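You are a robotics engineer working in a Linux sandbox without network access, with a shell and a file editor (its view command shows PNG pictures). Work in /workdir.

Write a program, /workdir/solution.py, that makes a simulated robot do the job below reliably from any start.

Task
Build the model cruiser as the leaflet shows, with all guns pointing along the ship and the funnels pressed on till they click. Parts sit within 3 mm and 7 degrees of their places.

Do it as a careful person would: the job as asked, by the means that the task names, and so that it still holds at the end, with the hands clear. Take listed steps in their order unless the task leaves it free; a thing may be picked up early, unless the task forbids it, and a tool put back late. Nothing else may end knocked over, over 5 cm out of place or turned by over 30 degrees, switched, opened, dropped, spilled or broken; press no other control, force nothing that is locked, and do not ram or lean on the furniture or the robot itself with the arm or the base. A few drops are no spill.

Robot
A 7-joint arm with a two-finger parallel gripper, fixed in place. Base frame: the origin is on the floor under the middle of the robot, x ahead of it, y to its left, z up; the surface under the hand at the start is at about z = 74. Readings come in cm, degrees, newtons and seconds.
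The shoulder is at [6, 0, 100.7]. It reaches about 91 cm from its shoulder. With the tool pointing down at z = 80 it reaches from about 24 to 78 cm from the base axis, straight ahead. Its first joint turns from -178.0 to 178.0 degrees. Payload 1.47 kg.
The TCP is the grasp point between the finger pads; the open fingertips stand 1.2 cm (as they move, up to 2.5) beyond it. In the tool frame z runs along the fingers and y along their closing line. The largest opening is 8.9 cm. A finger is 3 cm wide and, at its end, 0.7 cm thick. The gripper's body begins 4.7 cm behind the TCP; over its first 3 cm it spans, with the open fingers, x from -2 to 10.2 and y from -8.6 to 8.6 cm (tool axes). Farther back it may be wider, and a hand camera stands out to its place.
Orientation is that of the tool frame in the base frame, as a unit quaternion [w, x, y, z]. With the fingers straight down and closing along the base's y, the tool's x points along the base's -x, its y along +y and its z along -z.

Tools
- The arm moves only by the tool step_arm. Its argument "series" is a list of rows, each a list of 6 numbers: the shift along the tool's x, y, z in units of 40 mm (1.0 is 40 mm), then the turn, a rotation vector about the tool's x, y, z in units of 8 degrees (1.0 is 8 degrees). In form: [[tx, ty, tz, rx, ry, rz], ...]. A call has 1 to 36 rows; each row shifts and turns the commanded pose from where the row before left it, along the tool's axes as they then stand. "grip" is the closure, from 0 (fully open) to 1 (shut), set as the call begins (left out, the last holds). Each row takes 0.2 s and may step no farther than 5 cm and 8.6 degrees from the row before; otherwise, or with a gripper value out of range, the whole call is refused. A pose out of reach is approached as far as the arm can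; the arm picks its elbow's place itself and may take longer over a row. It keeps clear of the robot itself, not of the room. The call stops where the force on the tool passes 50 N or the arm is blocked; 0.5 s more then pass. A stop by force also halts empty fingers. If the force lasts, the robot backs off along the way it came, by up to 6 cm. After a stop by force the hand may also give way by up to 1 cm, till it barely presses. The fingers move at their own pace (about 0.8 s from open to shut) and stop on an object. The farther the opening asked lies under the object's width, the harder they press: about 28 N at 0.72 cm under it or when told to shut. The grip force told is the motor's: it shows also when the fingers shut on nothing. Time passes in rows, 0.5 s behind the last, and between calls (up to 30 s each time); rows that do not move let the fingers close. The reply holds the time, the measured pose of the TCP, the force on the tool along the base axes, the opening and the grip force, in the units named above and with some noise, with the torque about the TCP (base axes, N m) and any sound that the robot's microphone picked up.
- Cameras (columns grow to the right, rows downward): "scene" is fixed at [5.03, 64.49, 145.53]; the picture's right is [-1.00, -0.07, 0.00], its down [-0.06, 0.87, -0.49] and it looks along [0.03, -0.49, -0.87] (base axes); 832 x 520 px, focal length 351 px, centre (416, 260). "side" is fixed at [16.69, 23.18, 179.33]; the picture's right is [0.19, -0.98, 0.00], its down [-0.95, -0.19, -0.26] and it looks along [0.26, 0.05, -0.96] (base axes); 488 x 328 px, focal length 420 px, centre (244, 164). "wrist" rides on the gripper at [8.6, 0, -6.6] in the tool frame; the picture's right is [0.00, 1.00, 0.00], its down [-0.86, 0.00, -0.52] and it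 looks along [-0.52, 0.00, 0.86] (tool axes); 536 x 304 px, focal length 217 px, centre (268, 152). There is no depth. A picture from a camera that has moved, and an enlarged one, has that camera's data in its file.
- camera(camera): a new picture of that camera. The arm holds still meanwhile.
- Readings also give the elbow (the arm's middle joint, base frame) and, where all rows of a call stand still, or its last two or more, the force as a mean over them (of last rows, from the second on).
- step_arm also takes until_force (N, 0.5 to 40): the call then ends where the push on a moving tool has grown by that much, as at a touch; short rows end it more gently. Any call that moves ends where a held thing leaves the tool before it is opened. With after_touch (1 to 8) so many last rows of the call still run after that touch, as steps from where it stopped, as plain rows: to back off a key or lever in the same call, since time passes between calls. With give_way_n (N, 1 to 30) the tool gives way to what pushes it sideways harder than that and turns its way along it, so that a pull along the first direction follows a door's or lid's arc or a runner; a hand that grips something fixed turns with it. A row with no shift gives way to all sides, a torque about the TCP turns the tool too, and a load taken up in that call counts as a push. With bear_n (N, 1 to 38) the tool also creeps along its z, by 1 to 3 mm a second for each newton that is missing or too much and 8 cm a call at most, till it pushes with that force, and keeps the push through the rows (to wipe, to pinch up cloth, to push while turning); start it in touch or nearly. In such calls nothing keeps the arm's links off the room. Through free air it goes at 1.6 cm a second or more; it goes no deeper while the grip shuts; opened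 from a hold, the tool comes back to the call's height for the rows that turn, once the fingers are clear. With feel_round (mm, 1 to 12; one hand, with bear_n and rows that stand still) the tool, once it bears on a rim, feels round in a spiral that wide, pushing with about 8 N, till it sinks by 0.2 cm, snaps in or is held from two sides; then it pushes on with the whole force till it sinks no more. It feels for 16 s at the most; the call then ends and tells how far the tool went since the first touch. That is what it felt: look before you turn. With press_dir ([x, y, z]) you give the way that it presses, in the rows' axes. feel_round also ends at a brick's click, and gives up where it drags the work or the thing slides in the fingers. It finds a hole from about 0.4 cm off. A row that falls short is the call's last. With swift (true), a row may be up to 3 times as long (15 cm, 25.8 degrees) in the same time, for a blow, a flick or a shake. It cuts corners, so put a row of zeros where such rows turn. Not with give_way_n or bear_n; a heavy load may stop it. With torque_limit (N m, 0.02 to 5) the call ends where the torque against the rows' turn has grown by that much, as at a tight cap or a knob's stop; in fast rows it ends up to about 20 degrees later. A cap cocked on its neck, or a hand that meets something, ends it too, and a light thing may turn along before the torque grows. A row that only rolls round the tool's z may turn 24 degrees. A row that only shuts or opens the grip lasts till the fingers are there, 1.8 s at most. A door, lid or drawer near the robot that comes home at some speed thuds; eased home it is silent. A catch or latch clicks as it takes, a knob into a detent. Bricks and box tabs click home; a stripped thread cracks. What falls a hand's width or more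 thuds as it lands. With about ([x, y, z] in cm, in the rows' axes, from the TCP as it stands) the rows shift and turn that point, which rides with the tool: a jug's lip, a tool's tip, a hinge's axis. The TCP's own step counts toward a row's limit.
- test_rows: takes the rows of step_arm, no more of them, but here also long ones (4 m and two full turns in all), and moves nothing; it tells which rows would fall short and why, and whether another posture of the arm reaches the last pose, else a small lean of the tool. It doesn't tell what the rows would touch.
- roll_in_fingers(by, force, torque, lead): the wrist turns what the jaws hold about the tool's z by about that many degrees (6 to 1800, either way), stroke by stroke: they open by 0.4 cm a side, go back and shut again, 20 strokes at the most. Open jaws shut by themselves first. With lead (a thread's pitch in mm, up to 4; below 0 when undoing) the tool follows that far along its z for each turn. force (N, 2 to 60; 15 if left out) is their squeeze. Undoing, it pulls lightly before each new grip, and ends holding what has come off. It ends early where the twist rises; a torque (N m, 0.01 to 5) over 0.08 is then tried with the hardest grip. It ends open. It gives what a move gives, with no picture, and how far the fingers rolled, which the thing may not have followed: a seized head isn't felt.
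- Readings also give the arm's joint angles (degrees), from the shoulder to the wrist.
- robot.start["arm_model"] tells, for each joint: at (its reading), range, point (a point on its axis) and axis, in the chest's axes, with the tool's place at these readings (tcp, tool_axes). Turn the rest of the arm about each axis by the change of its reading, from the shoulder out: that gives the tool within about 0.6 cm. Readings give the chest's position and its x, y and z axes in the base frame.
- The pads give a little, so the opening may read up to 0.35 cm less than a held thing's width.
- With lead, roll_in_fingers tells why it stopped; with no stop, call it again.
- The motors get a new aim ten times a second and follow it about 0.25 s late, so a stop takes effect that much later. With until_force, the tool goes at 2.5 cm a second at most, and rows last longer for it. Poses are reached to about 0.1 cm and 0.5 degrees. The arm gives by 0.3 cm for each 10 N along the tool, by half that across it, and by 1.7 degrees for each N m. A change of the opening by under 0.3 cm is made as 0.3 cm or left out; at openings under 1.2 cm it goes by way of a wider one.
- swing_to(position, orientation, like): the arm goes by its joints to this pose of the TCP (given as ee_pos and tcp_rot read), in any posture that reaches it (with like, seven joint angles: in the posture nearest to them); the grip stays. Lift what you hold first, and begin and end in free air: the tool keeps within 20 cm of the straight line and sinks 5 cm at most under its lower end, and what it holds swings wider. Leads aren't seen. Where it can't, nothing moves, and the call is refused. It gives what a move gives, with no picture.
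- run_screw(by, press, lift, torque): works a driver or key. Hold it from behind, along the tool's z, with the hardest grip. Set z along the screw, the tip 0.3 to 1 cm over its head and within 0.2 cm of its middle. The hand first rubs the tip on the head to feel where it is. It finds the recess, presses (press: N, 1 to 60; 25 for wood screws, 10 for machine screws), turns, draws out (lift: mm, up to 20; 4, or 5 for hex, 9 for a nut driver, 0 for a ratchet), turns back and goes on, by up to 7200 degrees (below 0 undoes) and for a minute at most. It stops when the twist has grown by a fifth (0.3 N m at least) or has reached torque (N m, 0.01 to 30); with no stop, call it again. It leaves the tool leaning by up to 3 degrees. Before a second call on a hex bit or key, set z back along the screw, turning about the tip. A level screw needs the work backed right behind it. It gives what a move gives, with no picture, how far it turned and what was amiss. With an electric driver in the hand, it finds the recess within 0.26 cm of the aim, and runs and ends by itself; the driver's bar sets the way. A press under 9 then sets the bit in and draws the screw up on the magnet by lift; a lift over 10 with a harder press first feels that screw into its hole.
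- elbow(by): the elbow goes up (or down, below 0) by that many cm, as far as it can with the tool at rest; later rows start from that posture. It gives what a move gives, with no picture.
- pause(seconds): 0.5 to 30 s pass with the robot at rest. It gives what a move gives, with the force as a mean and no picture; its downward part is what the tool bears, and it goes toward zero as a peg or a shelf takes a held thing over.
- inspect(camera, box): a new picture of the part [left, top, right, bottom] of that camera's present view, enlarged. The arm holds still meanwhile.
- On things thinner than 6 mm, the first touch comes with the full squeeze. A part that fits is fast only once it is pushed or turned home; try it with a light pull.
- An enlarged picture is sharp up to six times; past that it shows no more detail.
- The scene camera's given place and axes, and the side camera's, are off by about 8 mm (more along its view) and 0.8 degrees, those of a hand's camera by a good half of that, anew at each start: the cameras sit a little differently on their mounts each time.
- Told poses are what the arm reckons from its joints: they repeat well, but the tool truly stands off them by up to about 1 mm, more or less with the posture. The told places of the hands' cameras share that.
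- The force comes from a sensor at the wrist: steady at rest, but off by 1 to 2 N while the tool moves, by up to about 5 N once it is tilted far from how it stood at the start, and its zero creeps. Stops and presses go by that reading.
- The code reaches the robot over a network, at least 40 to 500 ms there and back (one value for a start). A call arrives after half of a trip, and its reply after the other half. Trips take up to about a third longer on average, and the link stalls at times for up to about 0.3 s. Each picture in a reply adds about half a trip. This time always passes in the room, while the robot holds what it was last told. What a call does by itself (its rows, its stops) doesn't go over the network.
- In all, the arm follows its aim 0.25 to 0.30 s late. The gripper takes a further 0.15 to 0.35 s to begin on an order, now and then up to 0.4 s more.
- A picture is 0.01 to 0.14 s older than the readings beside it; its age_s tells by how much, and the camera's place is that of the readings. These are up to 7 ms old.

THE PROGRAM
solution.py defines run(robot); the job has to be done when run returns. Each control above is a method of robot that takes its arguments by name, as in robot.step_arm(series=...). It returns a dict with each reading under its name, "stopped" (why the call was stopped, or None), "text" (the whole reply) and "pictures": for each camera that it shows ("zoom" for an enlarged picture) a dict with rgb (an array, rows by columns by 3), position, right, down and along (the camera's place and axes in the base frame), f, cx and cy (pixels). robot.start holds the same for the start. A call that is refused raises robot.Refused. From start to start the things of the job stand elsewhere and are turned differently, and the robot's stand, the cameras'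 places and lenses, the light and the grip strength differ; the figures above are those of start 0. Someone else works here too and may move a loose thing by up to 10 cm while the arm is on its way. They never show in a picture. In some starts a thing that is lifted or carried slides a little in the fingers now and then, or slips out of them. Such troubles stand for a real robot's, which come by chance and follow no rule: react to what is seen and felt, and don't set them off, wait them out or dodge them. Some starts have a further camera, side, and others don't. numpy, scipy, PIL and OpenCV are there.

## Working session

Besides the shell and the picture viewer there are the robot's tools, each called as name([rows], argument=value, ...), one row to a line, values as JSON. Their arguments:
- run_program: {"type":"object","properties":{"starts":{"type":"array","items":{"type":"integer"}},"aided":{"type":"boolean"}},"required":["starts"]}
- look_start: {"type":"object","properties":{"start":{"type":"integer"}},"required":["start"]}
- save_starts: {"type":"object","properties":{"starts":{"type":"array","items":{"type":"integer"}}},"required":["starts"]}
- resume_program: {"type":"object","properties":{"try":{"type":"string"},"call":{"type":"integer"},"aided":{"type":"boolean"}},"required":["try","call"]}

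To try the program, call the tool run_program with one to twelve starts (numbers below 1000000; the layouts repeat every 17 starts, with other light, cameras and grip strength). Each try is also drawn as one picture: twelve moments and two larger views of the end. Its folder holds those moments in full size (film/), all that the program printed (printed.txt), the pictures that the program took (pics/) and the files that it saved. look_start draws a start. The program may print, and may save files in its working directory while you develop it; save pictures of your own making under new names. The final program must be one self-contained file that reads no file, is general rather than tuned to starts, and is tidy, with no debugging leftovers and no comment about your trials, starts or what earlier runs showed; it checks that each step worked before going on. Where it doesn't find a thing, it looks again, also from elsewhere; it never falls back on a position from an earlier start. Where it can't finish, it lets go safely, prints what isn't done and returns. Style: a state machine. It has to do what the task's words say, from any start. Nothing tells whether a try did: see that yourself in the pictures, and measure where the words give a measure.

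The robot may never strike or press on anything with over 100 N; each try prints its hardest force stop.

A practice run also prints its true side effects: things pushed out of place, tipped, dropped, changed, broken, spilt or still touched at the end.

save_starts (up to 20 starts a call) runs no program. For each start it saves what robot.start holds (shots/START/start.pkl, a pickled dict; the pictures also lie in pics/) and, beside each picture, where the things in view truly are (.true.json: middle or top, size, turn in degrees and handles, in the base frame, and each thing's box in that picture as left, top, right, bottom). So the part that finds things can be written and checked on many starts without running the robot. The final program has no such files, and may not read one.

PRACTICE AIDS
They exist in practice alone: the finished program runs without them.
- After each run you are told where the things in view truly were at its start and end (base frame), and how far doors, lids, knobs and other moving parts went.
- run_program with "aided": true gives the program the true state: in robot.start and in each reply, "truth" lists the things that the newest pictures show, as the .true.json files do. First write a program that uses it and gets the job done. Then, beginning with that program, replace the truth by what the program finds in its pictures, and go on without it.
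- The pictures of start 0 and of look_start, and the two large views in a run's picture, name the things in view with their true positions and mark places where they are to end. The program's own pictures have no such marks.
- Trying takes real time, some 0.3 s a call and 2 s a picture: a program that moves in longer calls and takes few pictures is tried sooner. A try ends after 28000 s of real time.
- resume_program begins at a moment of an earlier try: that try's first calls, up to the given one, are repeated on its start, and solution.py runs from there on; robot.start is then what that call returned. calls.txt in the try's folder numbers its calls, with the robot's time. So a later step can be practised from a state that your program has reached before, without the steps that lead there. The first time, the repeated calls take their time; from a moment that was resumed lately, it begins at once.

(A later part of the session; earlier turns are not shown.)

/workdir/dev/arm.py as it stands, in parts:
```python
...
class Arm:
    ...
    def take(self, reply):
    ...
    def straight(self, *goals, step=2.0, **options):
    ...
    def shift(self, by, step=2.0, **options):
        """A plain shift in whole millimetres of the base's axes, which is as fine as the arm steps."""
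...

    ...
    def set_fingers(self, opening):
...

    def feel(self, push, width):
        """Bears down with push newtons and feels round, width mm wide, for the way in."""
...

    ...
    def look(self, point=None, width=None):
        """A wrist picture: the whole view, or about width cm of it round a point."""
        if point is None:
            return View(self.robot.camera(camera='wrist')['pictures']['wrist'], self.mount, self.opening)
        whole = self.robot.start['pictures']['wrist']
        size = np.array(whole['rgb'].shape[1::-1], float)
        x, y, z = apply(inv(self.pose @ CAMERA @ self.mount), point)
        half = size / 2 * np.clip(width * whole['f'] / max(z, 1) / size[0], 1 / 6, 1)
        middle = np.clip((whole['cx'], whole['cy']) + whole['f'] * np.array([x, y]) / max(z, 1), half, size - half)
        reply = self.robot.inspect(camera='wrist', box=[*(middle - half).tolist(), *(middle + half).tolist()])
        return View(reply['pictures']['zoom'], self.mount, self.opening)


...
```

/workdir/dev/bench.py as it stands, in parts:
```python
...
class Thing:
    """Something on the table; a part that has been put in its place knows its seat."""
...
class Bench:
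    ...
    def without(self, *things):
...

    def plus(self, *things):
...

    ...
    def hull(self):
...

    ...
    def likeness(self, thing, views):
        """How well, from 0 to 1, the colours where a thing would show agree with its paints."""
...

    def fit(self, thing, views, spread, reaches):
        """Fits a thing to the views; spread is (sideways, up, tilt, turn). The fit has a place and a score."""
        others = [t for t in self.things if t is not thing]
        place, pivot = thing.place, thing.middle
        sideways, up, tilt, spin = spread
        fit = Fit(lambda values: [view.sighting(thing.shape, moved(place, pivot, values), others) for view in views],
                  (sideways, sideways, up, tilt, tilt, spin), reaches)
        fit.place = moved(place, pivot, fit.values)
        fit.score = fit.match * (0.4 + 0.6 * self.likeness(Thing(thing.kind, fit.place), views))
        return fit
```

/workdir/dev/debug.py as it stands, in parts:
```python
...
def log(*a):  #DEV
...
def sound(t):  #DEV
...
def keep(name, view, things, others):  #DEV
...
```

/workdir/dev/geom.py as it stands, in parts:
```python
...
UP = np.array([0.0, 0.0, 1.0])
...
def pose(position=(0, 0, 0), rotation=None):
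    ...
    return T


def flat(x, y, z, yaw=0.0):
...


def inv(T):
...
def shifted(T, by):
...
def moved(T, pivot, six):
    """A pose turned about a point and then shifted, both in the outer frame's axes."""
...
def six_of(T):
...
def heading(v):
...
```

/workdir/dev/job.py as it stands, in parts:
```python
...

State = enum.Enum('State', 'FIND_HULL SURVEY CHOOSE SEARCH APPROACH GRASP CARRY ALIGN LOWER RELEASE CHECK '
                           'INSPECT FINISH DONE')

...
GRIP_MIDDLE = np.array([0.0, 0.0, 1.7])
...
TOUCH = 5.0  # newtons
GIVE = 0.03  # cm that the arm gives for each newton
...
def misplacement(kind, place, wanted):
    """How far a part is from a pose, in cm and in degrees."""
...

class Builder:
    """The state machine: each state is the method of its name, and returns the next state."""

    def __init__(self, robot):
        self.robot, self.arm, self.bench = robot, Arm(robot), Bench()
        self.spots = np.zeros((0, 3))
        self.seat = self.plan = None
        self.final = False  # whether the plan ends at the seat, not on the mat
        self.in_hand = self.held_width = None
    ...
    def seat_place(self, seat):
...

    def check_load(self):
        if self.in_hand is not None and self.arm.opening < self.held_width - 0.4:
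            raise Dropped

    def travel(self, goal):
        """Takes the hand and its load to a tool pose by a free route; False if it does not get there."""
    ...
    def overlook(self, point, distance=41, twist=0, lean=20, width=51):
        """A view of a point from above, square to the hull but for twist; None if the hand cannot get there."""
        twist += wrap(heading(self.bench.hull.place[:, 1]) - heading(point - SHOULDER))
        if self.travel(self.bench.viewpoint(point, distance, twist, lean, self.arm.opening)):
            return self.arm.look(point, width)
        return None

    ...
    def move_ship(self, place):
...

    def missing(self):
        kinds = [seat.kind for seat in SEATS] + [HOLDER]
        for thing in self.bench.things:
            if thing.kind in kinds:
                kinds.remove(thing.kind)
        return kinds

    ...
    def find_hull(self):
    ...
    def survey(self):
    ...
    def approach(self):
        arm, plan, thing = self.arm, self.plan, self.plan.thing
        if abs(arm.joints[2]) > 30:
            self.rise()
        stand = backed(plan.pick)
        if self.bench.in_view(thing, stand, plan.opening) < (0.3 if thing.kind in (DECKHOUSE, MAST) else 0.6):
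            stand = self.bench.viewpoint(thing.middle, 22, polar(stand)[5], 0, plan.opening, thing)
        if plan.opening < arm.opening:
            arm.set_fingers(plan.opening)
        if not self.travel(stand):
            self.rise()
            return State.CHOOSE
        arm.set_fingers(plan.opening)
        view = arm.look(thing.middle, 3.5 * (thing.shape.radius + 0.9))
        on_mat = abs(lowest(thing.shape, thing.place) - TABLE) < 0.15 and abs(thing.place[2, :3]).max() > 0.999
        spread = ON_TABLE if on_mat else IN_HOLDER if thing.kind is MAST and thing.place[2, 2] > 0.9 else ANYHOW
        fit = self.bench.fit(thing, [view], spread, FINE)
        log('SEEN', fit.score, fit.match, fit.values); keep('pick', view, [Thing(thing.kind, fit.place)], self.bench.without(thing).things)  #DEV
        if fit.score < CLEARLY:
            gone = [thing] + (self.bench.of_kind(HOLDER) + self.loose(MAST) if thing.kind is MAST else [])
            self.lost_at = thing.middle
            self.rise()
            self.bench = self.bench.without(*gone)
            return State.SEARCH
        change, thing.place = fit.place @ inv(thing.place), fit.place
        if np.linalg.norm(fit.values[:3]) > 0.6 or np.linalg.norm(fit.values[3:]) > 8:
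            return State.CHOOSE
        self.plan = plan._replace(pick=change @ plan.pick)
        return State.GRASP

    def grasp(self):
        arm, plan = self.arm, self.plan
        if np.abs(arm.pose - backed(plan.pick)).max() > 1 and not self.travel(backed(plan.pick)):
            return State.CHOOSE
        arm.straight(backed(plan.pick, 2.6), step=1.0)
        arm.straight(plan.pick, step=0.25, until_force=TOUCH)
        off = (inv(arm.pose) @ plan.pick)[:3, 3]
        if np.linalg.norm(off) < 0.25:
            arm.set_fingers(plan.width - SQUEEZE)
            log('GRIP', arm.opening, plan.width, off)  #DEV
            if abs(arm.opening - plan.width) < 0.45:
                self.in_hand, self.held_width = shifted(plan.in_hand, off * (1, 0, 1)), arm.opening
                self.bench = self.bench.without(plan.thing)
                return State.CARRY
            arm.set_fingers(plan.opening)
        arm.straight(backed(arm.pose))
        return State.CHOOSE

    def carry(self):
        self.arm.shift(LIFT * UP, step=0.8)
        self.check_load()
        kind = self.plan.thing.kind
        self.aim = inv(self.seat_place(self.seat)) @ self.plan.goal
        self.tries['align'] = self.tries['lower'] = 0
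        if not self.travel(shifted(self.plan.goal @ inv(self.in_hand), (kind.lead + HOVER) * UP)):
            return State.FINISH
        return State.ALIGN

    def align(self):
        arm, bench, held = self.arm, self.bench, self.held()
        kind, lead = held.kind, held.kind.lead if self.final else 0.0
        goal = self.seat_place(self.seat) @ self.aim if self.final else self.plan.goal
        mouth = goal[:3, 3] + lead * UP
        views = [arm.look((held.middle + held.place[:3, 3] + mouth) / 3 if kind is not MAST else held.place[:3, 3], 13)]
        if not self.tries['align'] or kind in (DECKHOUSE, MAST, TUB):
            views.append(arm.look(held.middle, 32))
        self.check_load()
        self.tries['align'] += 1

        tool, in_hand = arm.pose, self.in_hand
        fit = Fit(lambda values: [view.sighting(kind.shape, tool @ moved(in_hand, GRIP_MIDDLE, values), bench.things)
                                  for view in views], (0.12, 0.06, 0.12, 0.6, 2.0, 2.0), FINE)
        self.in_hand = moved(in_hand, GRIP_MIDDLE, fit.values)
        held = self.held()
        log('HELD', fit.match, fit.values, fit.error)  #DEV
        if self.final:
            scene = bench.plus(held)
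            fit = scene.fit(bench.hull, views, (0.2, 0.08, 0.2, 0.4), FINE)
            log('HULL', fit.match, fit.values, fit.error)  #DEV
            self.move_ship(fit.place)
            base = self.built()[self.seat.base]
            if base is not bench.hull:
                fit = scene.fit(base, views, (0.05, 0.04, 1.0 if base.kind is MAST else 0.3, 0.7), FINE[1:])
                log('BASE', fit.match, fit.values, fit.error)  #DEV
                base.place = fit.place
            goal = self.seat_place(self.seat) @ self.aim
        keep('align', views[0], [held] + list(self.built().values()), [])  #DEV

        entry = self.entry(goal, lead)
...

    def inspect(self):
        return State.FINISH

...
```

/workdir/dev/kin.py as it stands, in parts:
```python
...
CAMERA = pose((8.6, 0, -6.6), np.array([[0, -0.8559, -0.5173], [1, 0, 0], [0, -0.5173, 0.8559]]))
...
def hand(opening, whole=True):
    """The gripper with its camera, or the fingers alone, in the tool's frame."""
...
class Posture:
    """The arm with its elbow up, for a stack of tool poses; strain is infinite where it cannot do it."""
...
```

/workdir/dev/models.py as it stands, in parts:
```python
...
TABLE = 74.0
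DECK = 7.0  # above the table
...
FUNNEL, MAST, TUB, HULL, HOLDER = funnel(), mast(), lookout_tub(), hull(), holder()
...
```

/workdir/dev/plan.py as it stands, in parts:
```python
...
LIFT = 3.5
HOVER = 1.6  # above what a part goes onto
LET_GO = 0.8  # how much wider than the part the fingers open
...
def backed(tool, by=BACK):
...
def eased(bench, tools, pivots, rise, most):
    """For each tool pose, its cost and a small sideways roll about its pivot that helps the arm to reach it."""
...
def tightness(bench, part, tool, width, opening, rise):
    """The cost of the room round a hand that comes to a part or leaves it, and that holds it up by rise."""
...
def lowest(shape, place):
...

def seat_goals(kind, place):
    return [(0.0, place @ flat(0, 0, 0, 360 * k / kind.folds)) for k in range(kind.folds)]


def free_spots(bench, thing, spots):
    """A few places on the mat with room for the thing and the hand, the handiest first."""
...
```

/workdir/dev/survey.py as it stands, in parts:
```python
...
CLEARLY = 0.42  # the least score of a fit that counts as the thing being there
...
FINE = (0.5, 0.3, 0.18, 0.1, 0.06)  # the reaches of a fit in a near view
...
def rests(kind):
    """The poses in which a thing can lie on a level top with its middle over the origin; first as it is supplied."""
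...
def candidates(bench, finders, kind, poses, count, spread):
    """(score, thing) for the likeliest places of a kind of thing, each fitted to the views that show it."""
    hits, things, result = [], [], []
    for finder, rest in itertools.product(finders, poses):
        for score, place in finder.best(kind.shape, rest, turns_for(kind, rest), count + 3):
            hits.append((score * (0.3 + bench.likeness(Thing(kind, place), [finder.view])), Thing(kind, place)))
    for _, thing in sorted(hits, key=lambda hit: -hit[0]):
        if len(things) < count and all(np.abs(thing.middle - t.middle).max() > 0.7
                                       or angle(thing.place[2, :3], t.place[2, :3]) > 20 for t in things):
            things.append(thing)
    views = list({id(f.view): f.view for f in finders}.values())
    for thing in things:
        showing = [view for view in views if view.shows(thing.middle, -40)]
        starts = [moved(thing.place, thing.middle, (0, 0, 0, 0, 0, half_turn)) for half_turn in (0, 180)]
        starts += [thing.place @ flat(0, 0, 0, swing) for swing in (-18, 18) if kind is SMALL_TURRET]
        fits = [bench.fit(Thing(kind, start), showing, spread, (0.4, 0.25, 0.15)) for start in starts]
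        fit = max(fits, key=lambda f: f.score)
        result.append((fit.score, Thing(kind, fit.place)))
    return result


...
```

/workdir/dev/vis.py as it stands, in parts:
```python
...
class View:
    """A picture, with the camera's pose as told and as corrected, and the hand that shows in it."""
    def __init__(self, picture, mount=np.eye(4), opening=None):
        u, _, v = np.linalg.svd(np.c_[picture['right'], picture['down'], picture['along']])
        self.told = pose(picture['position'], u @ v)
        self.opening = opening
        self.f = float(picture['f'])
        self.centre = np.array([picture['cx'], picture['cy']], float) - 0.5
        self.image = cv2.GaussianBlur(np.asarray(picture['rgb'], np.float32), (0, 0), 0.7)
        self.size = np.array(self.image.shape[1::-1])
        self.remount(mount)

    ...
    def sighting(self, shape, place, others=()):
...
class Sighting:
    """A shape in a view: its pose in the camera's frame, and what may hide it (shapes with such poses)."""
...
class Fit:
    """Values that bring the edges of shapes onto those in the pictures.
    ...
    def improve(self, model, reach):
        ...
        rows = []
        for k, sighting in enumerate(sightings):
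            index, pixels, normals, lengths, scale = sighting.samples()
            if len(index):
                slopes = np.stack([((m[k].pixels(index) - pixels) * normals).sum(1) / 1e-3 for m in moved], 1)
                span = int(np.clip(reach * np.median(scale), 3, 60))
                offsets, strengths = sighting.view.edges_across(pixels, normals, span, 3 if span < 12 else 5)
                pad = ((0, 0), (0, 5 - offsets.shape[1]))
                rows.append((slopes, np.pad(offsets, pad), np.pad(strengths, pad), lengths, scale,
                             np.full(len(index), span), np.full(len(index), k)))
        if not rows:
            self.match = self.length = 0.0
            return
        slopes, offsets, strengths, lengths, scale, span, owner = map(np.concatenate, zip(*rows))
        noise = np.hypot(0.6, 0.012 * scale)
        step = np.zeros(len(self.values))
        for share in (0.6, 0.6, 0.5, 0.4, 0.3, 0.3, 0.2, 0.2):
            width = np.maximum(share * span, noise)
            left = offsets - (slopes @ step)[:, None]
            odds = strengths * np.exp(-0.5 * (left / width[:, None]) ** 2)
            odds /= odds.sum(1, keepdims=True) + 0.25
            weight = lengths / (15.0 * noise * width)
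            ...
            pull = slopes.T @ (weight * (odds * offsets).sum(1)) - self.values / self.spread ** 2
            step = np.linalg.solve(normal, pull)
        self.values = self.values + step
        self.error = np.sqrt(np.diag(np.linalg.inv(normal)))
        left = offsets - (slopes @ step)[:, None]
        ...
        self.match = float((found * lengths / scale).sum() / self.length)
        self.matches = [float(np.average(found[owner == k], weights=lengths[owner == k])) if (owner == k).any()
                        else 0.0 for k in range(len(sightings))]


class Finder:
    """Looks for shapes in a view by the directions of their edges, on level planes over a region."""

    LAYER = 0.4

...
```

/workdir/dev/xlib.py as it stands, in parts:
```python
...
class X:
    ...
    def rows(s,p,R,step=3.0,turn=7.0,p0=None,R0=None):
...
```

View /workdir/v/m.png

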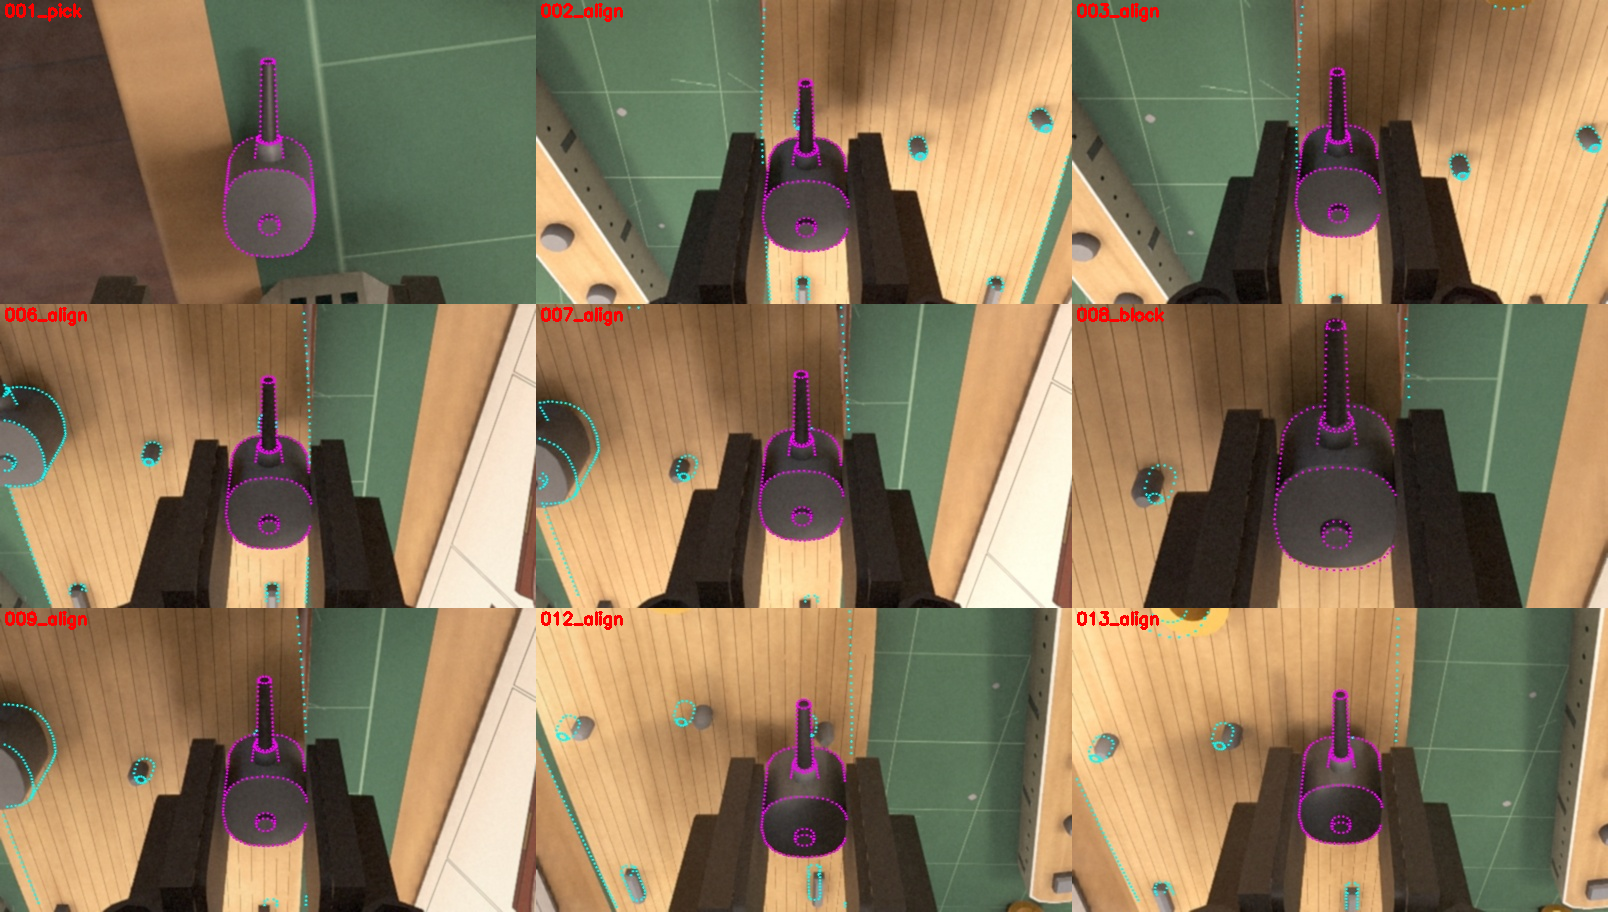

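```bash
cd /workdir && python3 - <<'EOF'
s=open('dev/vis.py').read()
s=s.replace('''class Finder:''','''def surest_fit(model, spread, reaches):
    """The better of two fits: one that looks far for its edges, and one that trusts where it starts."""
    far, near = Fit(model, spread, reaches), Fit(model, spread, reaches[len(reaches) // 2:] + reaches[-1:])
    return far if far.match > near.match else near


class Finder:''')
s=s.replace('''        self.matches = [float(np.average(found[owner == k], weights=lengths[owner == k])) if (owner == k).any()
                        else 0.0 for k in range(len(sightings))]
''','')
s=s.replace('''                rows.append((slopes, np.pad(offsets, pad), np.pad(strengths, pad), lengths, scale,
                             np.full(len(index), span), np.full(len(index), k)))''','''                rows.append((slopes, np.pad(offsets, pad), np.pad(strengths, pad), lengths, scale,
                             np.full(len(index), span)))''').replace("lengths, scale, span, owner = map","lengths, scale, span = map")
open('dev/vis.py','w').write(s)

s=open('dev/bench.py').read()
i=s.index('    def fit(self, thing')
s=s[:i]+'''    def fit(self, thing, views, spread, reaches, fitter=surest_fit):
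        """Fits a thing to the views; spread is (sideways, up, tilt, turn). The fit has a place and a score."""
        fit = self.fit_together([thing], views, thing.middle, spread, reaches, fitter)
        fit.place = fit.change @ thing.place
        fit.score = fit.match * (0.4 + 0.6 * self.likeness(Thing(thing.kind, fit.place), views))
        return fit

    def fit_together(self, things, views, pivot, spread, reaches, fitter=surest_fit):
        """Fits things to the views as one body. The fit has the change of its pose."""
        sightings = [view.sighting(t.shape, t.place, self.without(t).things) for view in views for t in things]

        def model(values):
            change = moved(np.eye(4), pivot, values)
            changes = {view: inv(view.camera) @ change @ view.camera for view in views}
            return [Sighting(s.view, s.shape, changes[s.view] @ s.place, s.blockers) for s in sightings]

        fit = fitter(model, np.array(spread)[[0, 0, 1, 2, 2, 3]], reaches)
        fit.change = moved(np.eye(4), pivot, fit.values)
        return fit


'''
open('dev/bench.py','w').write(s)

s=open('dev/survey.py').read()
s=s.replace("bench.fit(Thing(kind, start), showing, spread, (0.4, 0.25, 0.15))","bench.fit(Thing(kind, start), showing, spread, (0.4, 0.25, 0.15), Fit)")
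open('dev/survey.py','w').write(s)

s=open('dev/arm.py').read()
s=s.replace('''        if point is None:
            return View(self.robot.camera(camera='wrist')['pictures']['wrist'], self.mount, self.opening)
''','''        if point is None:
            reply = self.robot.camera(camera='wrist')
            self.take(reply)
            return View(reply['pictures']['wrist'], self.mount, self.opening)
''').replace('''        return View(reply['pictures']['zoom']''','''        self.take(reply)
        return View(reply['pictures']['zoom']''')
open('dev/arm.py','w').write(s)

s=open('dev/plan.py').read()
s=s.replace('''def seat_goals(kind, place):''','''def plan_release(bench, kind, in_hand, width, goals):
    """The best of the goals (cost, pose) for a part that is in the hand already, or None."""
    places = np.array([place for _, place in goals]).reshape(-1, 4, 4)
    costs, rolls = eased(bench, places @ inv(in_hand), places[:, :3, 3], kind.lead + HOVER, 5.0)
    costs += [cost for cost, _ in goals]
    best, most = None, np.inf
    for n in np.argsort(costs)[:200]:
        if costs[n] < most:
            there = Thing(kind, rolls[n] @ places[n])
            cost = costs[n] + tightness(bench, there, there.place @ inv(in_hand), width, width + LET_GO, kind.lead + HOVER)
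            if cost < most:
                best, most = there.place, cost - 0.05
    return best


def seat_goals(kind, place):''')
open('dev/plan.py','w').write(s)

s=open('dev/job.py').read()
i=s.index('    def carry(self):'); j=s.index('    def inspect(self):')
s=s[:i]+'''    def carry(self):
        kind = self.plan.thing.kind
        self.tries['align'] = self.tries['lower'] = 0
        if self.travel(shifted(self.goal() @ inv(self.in_hand), (kind.lead + HOVER) * UP)):
            return State.ALIGN
        return State.RETHINK

    def rethink(self):
        """Finds another way to the seat for the part as it now lies in the hand, or else a place on the mat."""
        held, bench = self.held(), self.bench
        self.tries['rethink'] += 1
        if self.final and self.tries['rethink'] < 3:
            goals = [(10 * up, shifted(place, up * UP)) for up in (0, 0.1, 0.2)
                     for _, place in seat_goals(held.kind, self.seat_place(self.seat))]
            goal = plan_release(bench, held.kind, self.in_hand, self.held_width, goals)
            if goal is not None:
                self.aim = inv(self.seat_place(self.seat)) @ goal
                return State.CARRY
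        self.final = False
        for spot in free_spots(bench, held, self.spots)[max(self.tries['rethink'] - 3, 0):]:
            goals = [(4 * k + 8 * up, flat(*(spot + up * UP), yaw) @ rest) for k, rest in enumerate(rests(held.kind))
                     for up in (0, 0.3, 0.8) for yaw in range(0, 360, 30)]
            goals = [(cost, place) for cost, level in goals for _, place in seat_goals(held.kind, level)]
            self.aim = plan_release(bench, held.kind, self.in_hand, self.held_width, goals)
            if self.aim is not None:
                return State.CARRY
        return State.FINISH

    def align(self):
        arm, held = self.arm, self.held()
        kind, self.tries['align'] = held.kind, self.tries['align'] + 1
        lead = kind.lead if self.final else 0.0
        foot = held.place[:3, 3]
        views = [arm.look(foot if kind is MAST else (held.middle + foot + self.goal()[:3, 3] + lead * UP) / 3, 13),
                 arm.look(held.middle, 34)]
        self.check_load()
        dump('align', self, views)  #DEV
        fit = fit_in_hand(self.bench, kind, self.in_hand, views)
        log('HELD', fit.match, fit.values, fit.error)  #DEV
        self.in_hand = fit.in_hand
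        held, goal = self.held(), self.goal()
        if np.linalg.norm(fit.values[:3]) > 0.3 or np.linalg.norm(fit.values[3:]) > 5:
            tool = goal @ inv(self.in_hand)
            if not np.isfinite(Posture(tool).strain[0] + tightness(
                    self.bench, Thing(kind, goal), tool, self.held_width, self.held_width + LET_GO, 2 + lead)):
                return State.RETHINK
        rises = UP
        if self.final:
            base = self.locate_base(self.seat, views, self.bench.plus(held))
            if base is None:
                return State.FIND_AGAIN
            goal = base @ self.seat.offset @ self.aim
            rises = base[:3, 2] if kind is TUB else UP
            keep('align', views[0], [held, Thing(self.built()[self.seat.base].kind, base)], self.bench.without(self.built()[self.seat.base]).things)  #DEV

        entry = shifted(goal, lead * rises + 0.5 * UP)
        error = np.linalg.norm((held.place[:3, 3] - entry[:3, 3])[:2])
        log('ERROR', error, six_of(inv(entry) @ held.place))  #DEV
        again = self.final and self.tries['align'] < 6 and (self.tries['align'] < 2 or error > 0.25)
        if again or not self.final or misplacement(HULL, held.place, entry)[1] > 0.7:
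            arm.straight(entry @ inv(self.in_hand), step=0.5, until_force=2 * TOUCH)
            self.check_load()
        if again:
            return State.ALIGN
        arm.shift((entry[:3, 3] - self.held().place[:3, 3]) * (1, 1, 0))
        self.level = goal[2, 3]
        log('LEFT', self.held().place[:3, 3] - entry[:3, 3])  #DEV
        return State.LOWER

    def find_again(self):
        """Looks for the ship where it is not as expected."""
        self.tries['find again'] += 1
        view = self.overlook(self.bench.hull.place[:3, 3] - DECK * UP, 46, 40 * (self.tries['find again'] % 3 - 1), 20, None)
        score, place = find_hull(view) if view else (0, None)
        if score > 0.3:
            self.move_ship(place)
            fit = self.bench.fit_together(self.built().values(), [view], place[:3, 3], (1, 0.01, 0.01, 2), (1.2, 0.6, 0.4, 0.2))
            self.move_ship(fit.change @ place)
        return State.CHOOSE if self.in_hand is None else State.RETHINK

    def lower(self):
        arm, kind = self.arm, self.plan.thing.kind

        def height():
            return self.held().place[2, 3] - self.level

        arm.shift(-(height() + 0.3) * UP, step=0.1, until_force=TOUCH)
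        self.check_load()
        log('DOWN', height(), arm.force, bool(arm.stopped), sound(arm.text))  #DEV
        self.tries['lower'] += 1
        if self.final and kind is FUNNEL and height() < 0.5:
            for _ in range(12):  #DEV
                arm.shift(-0.1 * UP, step=0.05)  #DEV
                log('PRESS', height(), arm.force, sound(arm.text))  #DEV
                if arm.force[2] > 33: break  #DEV
        if self.final and height() > min(0.55 * kind.lead, 0.35):
            if self.tries['lower'] < 2:
                dump('block', self, [arm.look(self.held().place[:3, 3], 10)])  #DEV
                arm.shift(max(kind.lead + 0.5 - height() + GIVE * arm.force[2], 0) * UP)
                return State.ALIGN
            arm.feel(10, 4)
            self.check_load()
            log('FELT', height(), arm.force, sound(arm.text))  #DEV
        if arm.force[2] > 3:
            arm.shift(GIVE * arm.force[2] * abs(arm.pose[2, 2]) * UP)
        return State.RELEASE

    def release(self):
        arm, thing = self.arm, self.plan.thing
        thing.place = self.held().place
        arm.set_fingers(self.held_width + LET_GO)
        self.in_hand = None
        self.bench.things.append(thing)
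        arm.straight(backed(arm.pose, 1.5), backed(arm.pose), step=1.0)
        if self.final:
            return State.CHECK
        thing.place = shifted(self.aim, (TABLE - lowest(thing.shape, self.aim)) * UP)
        return State.CHOOSE

    def check(self):
        thing, seat = self.plan.thing, self.seat
        thing.place = self.seat_place(seat) @ flat(0, 0, 0, heading(self.aim[:, 0]))
        views = [self.arm.look(thing.middle, 3.5 * (thing.shape.radius + 1.2)), self.arm.look(thing.middle, 34)]
        dump('check', self, views)  #DEV
        base = self.locate_base(seat, views, self.bench)
        wanted = self.seat_place(seat) if base is None else base @ seat.offset
        there = Thing(thing.kind, wanted @ inv(self.seat_place(seat)) @ thing.place)
        fit = self.bench.without(thing).fit(there, views, (0.1, 0.1, 1.5, 4.0), FINE)
        off = misplacement(thing.kind, fit.place, wanted)
        log('CHECK', seat.name, fit.score, fit.match, fit.values, np.array(off)); keep('check', views[0], [Thing(thing.kind, fit.place)], self.bench.without(thing).things)  #DEV
        thing.seat = seat
        thing.place = self.seat_place(seat) @ flat(0, 0, 0, heading((inv(wanted) @ fit.place)[:, 0]))
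        return State.CHOOSE

'''+s[j:]
s=s.replace("GRASP CARRY ALIGN LOWER RELEASE CHECK '\n                           'INSPECT","GRASP CARRY RETHINK ALIGN FIND_AGAIN '\n                           'LOWER RELEASE CHECK INSPECT")
s=s.replace('''                self.bench = self.bench.without(plan.thing)
                return State.CARRY
''','''                self.bench = self.bench.without(plan.thing)
                self.aim = inv(self.seat_place(self.seat)) @ plan.goal if self.final else plan.goal
                self.tries['rethink'] = 0
                arm.shift(LIFT * UP, step=0.8)
                self.check_load()
                return State.CARRY
''')
s=s.replace('''    def check_load(self):''','''    def goal(self):
        return self.seat_place(self.seat) @ self.aim if self.final else self.aim

    def check_load(self):''')
s=s.replace('''    def missing(self):''','''    def locate_base(self, seat, views, scene):
        """The pose of what a seat is on, as these near views show it; None if the ship is not as expected."""
        built, point = self.built(), self.seat_place(seat)[:3, 3]
        ship = scene.fit_together(built.values(), views, point, (0.15, 0.08, 0.15, 0.3), FINE)
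        log('SHIP', ship.match, ship.values, ship.error)  #DEV
        if ship.match < 0.55:
            return None
        base = Thing(built[seat.base].kind, ship.change @ built[seat.base].place)
        spread = (0.04, 0.02, 1.0, 0.1) if base.kind is MAST else (0.04, 0.03, 0.15, 0.1 if base.kind is HULL else 0.7)
        pivot = base.place[:3, 3] if base.kind is MAST else point
        fit = scene.without(built[seat.base]).fit_together([base], views, pivot, spread, FINE[int(base.kind is not MAST) * 2:])
        log('BASE', fit.match, fit.values, fit.error)  #DEV
        if np.linalg.norm(ship.values[:2]) > 0.15 or abs(ship.values[5]) > 0.3:
            self.move_ship(moved(built['hull'].place, point, ship.values * (1, 1, 0, 0, 0, 1)))
        return fit.change @ base.place

    def missing(self):''')
s=s.replace('''class Builder:''','''def fit_in_hand(bench, kind, in_hand, views):
    """Fits a held part to views of it. The fit has its pose in the hand."""
    sightings = [view.sighting(kind.shape, view.told @ inv(CAMERA) @ in_hand, bench.things) for view in views]
    to_camera = inv(views[0].camera) @ views[0].told @ inv(CAMERA)

    def model(values):
        return [Sighting(s.view, s.shape, to_camera @ moved(in_hand, GRIP_MIDDLE, values), s.blockers) for s in sightings]

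    fit = surest_fit(model, (0.12, 0.06, 0.12, 0.6, 2.0, 2.0), FINE)
    fit.in_hand = moved(in_hand, GRIP_MIDDLE, fit.values)
    return fit


class Builder:''')
s=s.replace("if fit.score < CLEARLY:\n            gone","if max(fit.score, 0.75 * fit.match) < CLEARLY:\n            gone")
s=s.replace("return self.arm.look(point, width)","return self.arm.look(point, width) if width else self.arm.look()")
open('dev/job.py','w').write(s)
EOF
cat >> dev/debug.py <<'EOF'
DUMPS = [0]  #DEV
def dump(name, b, views):  #DEV
    DUMPS[0] += 1; log('   dump', DUMPS[0])  #DEV
    T = [(t.kind.name, t.place, t.seat.name if t.seat else None) for t in b.bench.things if t.kind.name != 'obstacle']  #DEV
    pickle.dump(dict(things=T, white=b.bench.white, mount=b.arm.mount, pose=b.arm.pose, in_hand=b.in_hand, seat=b.seat.name if b.seat else None, aim=getattr(b, 'aim', None), final=b.final,  #DEV
        views=[(v.told, v.f, v.centre, v.opening, cv2.imencode('.png', v.raw)[1]) for v in views]), open('d%03d_%s.pkl' % (DUMPS[0], name), 'wb'))  #DEV
EOF
sed -i "s/^        self.opening = opening$/        self.opening = opening\n        self.raw = np.asarray(picture['rgb'])  #DEV/" dev/vis.py
cat > dev/lg <<'EOF'
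#!/bin/bash
# lg run [pattern]: the log without moves
for d in /workdir/runs/$1*; do echo "=== $d"; grep -E "^ *[0-9]+\.[0-9] (${2:-[A-Z]})" $d/log.txt | grep -v "STATE" | cut -c8-${W:-170}; done
EOF
chmod +x dev/lg; dev/b
```

```text
1754 ../solution.py
```

run_program(starts=[0,26])

```text
start 0: the program crashed; ended at 11 s after 3 calls; force stops 0; side effects: none; picture: runs/015_start0/film.png
truly, at the start (base frame, cm): cruiser hull middle [47.2, 46.6, 78.3], turned -45.0 degrees; small turret middle [23.2, 65.5, 74.7], turned -143.0 degrees; small turret middle [32.9, 24.4, 74.7], turned -87.0 degrees; small turret middle [73.5, 36.1, 74.7], turned -130.0 degrees; small turret middle [50.6, 5.7, 74.7], turned -49.0 degrees; twin turret middle [29.1, 52.1, 74.8], turned 128.0 degrees; lifeboat middle [15.1, 45.4, 74.7], turned 131.0 degrees; twin turret middle [63.3, 18.4, 74.8], turned 140.0 degrees; lifeboat middle [57.6, 6.8, 74.7], turned 34.0 degrees; deckhouse middle [37.4, 35.0, 75.4], turned -31.0 degrees; bridge middle [19.7, 61.0, 75.0], turned -136.0 degrees; wheelhouse middle [24.3, 35.0, 74.9], turned 135.0 degrees; mast middle [50.8, 20.2, 80.5], turned -44.0 degrees; lookout tub middle [66.3, 12.1, 74.6], turned 41.0 degrees; mast middle [54.2, 23.7, 80.5], turned -44.0 degrees; lookout tub middle [40.7, 64.9, 74.6], turned -130.0 degrees
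truly, at the end (base frame, cm): cruiser hull middle [47.2, 46.6, 78.3], turned -45.0 degrees; small turret middle [23.2, 65.5, 74.7], turned -143.0 degrees; small turret middle [32.9, 24.4, 74.7], turned -87.0 degrees; small turret middle [73.5, 36.1, 74.7], turned -130.0 degrees; small turret middle [50.6, 5.7, 74.7], turned -49.0 degrees; twin turret middle [29.1, 52.1, 74.8], turned 128.0 degrees; lifeboat middle [15.1, 45.4, 74.7], turned 131.0 degrees; twin turret middle [63.3, 18.4, 74.8], turned 140.0 degrees; lifeboat middle [57.6, 6.8, 74.7], turned 34.0 degrees; deckhouse middle [37.4, 35.0, 75.4], turned -31.0 degrees; bridge middle [19.7, 61.0, 75.0], turned -136.0 degrees; wheelhouse middle [24.3, 35.0, 74.9], turned 135.0 degrees; mast middle [50.8, 20.2, 80.5], turned -44.0 degrees; lookout tub middle [66.3, 12.1, 74.6], turned 41.0 degrees; mast middle [54.2, 23.7, 80.5], turned -44.0 degrees; lookout tub middle [40.7, 64.9, 74.6], turned -130.0 degrees
Traceback (most recent call last):
  File "solution.py", line 1754, in run
    Builder(robot).run()
    ~~~~~~~~~~~~~~~~~~^^
  File "solution.py", line 1379, in run
    state = getattr(self, state.name.lower())()
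  File "solution.py", line 1480, in find_hull
    self.wide_view = self.arm.look()
                     ~~~~~~~~~~~~~^^
  File "solution.py", line 799, in look
    self.take(reply)
    ~~~~~~~~~^^^^^^^
  File "solution.py", line 735, in take
    w, x, y, z = reply['tcp_rot']
                 ~~~~~^^^^^^^^^^^
KeyError: 'tcp_rot'

start 26: the program crashed; ended at 8 s after 2 calls; force stops 0; side effects: none; picture: runs/015_start26/film.png
truly, at the start (base frame, cm): cruiser hull middle [44.2, 48.8, 78.3], turned -45.0 degrees; small turret middle [37.6, 67.4, 74.7], turned -44.0 degrees; small turret middle [14.4, 56.0, 74.7], turned 27.0 degrees; small turret middle [29.5, 32.5, 74.7], turned 133.0 degrees; small turret middle [28.8, 39.6, 74.7], turned -48.0 degrees; twin turret middle [6.8, 50.5, 74.8], turned 4.0 degrees; lifeboat middle [20.5, 51.7, 74.7], turned 98.0 degrees; twin turret middle [52.1, 11.5, 74.8], turned -140.0 degrees; lifeboat middle [68.2, 41.2, 74.7], turned -12.0 degrees; deckhouse middle [36.9, 41.8, 75.4], turned -47.0 degrees; bridge middle [14.9, 47.6, 75.0], turned -145.0 degrees; wheelhouse middle [41.8, 21.3, 74.9], turned 5.0 degrees; mast middle [58.1, 17.4, 80.5], turned -67.0 degrees; lookout tub middle [36.1, 23.3, 74.6], turned 92.0 degrees; mast middle [62.5, 19.3, 80.5], turned -67.0 degrees; lookout tub middle [23.8, 68.8, 74.6], turned 108.0 degrees
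truly, at the end (base frame, cm): cruiser hull middle [44.2, 48.8, 78.3], turned -45.0 degrees; small turret middle [37.6, 67.4, 74.7], turned -44.0 degrees; small turret middle [14.4, 56.0, 74.7], turned 27.0 degrees; small turret middle [29.5, 32.5, 74.7], turned 133.0 degrees; small turret middle [28.8, 39.6, 74.7], turned -48.0 degrees; twin turret middle [6.8, 50.5, 74.8], turned 4.0 degrees; lifeboat middle [20.5, 51.7, 74.7], turned 98.0 degrees; twin turret middle [52.1, 11.5, 74.8], turned -140.0 degrees; lifeboat middle [68.2, 41.2, 74.7], turned -12.0 degrees; deckhouse middle [36.9, 41.8, 75.4], turned -47.0 degrees; bridge middle [14.9, 47.6, 75.0], turned -145.0 degrees; wheelhouse middle [41.8, 21.3, 74.9], turned 5.0 degrees; mast middle [58.1, 17.4, 80.5], turned -67.0 degrees; lookout tub middle [36.1, 23.3, 74.6], turned 92.0 degrees; mast middle [62.5, 19.3, 80.5], turned -67.0 degrees; lookout tub middle [23.8, 68.8, 74.6], turned 108.0 degrees
Traceback (most recent call last):
  File "solution.py", line 1754, in run
    Builder(robot).run()
    ~~~~~~~~~~~~~~~~~~^^
  File "solution.py", line 1379, in run
    state = getattr(self, state.name.lower())()
  File "solution.py", line 1480, in find_hull
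    self.wide_view = self.arm.look()
                     ~~~~~~~~~~~~~^^
  File "solution.py", line 799, in look
    self.take(reply)
    ~~~~~~~~~^^^^^^^
  File "solution.py", line 735, in take
    w, x, y, z = reply['tcp_rot']
                 ~~~~~^^^^^^^^^^^
KeyError: 'tcp_rot'
```

```bash
cd /workdir && ls dev && wc -l dev/*.py && cat dev/b
```

```text
arm.py
b
bench.py
build.sh
cal0.pkl
debug.py
e1.py
e2.py
e3.py
geom.py
head.py
job.py
kin.py
ks
lg
measure_parts.py
models.py
mont.py
off.py
offsurvey.py
plan.py
survey.py
vis.py
xlib.py
   105 dev/arm.py
   150 dev/bench.py
    23 dev/debug.py
    43 dev/e1.py
    20 dev/e2.py
    16 dev/e3.py
   201 dev/geom.py
    11 dev/head.py
   431 dev/job.py
    97 dev/kin.py
    49 dev/measure_parts.py
   169 dev/models.py
    11 dev/mont.py
    36 dev/off.py
    18 dev/offsurvey.py
   169 dev/plan.py
   175 dev/survey.py
   223 dev/vis.py
    47 dev/xlib.py
  1994 total
#!/bin/bash
/workdir/dev/build.sh $1 bench.py survey.py plan.py job.py
```

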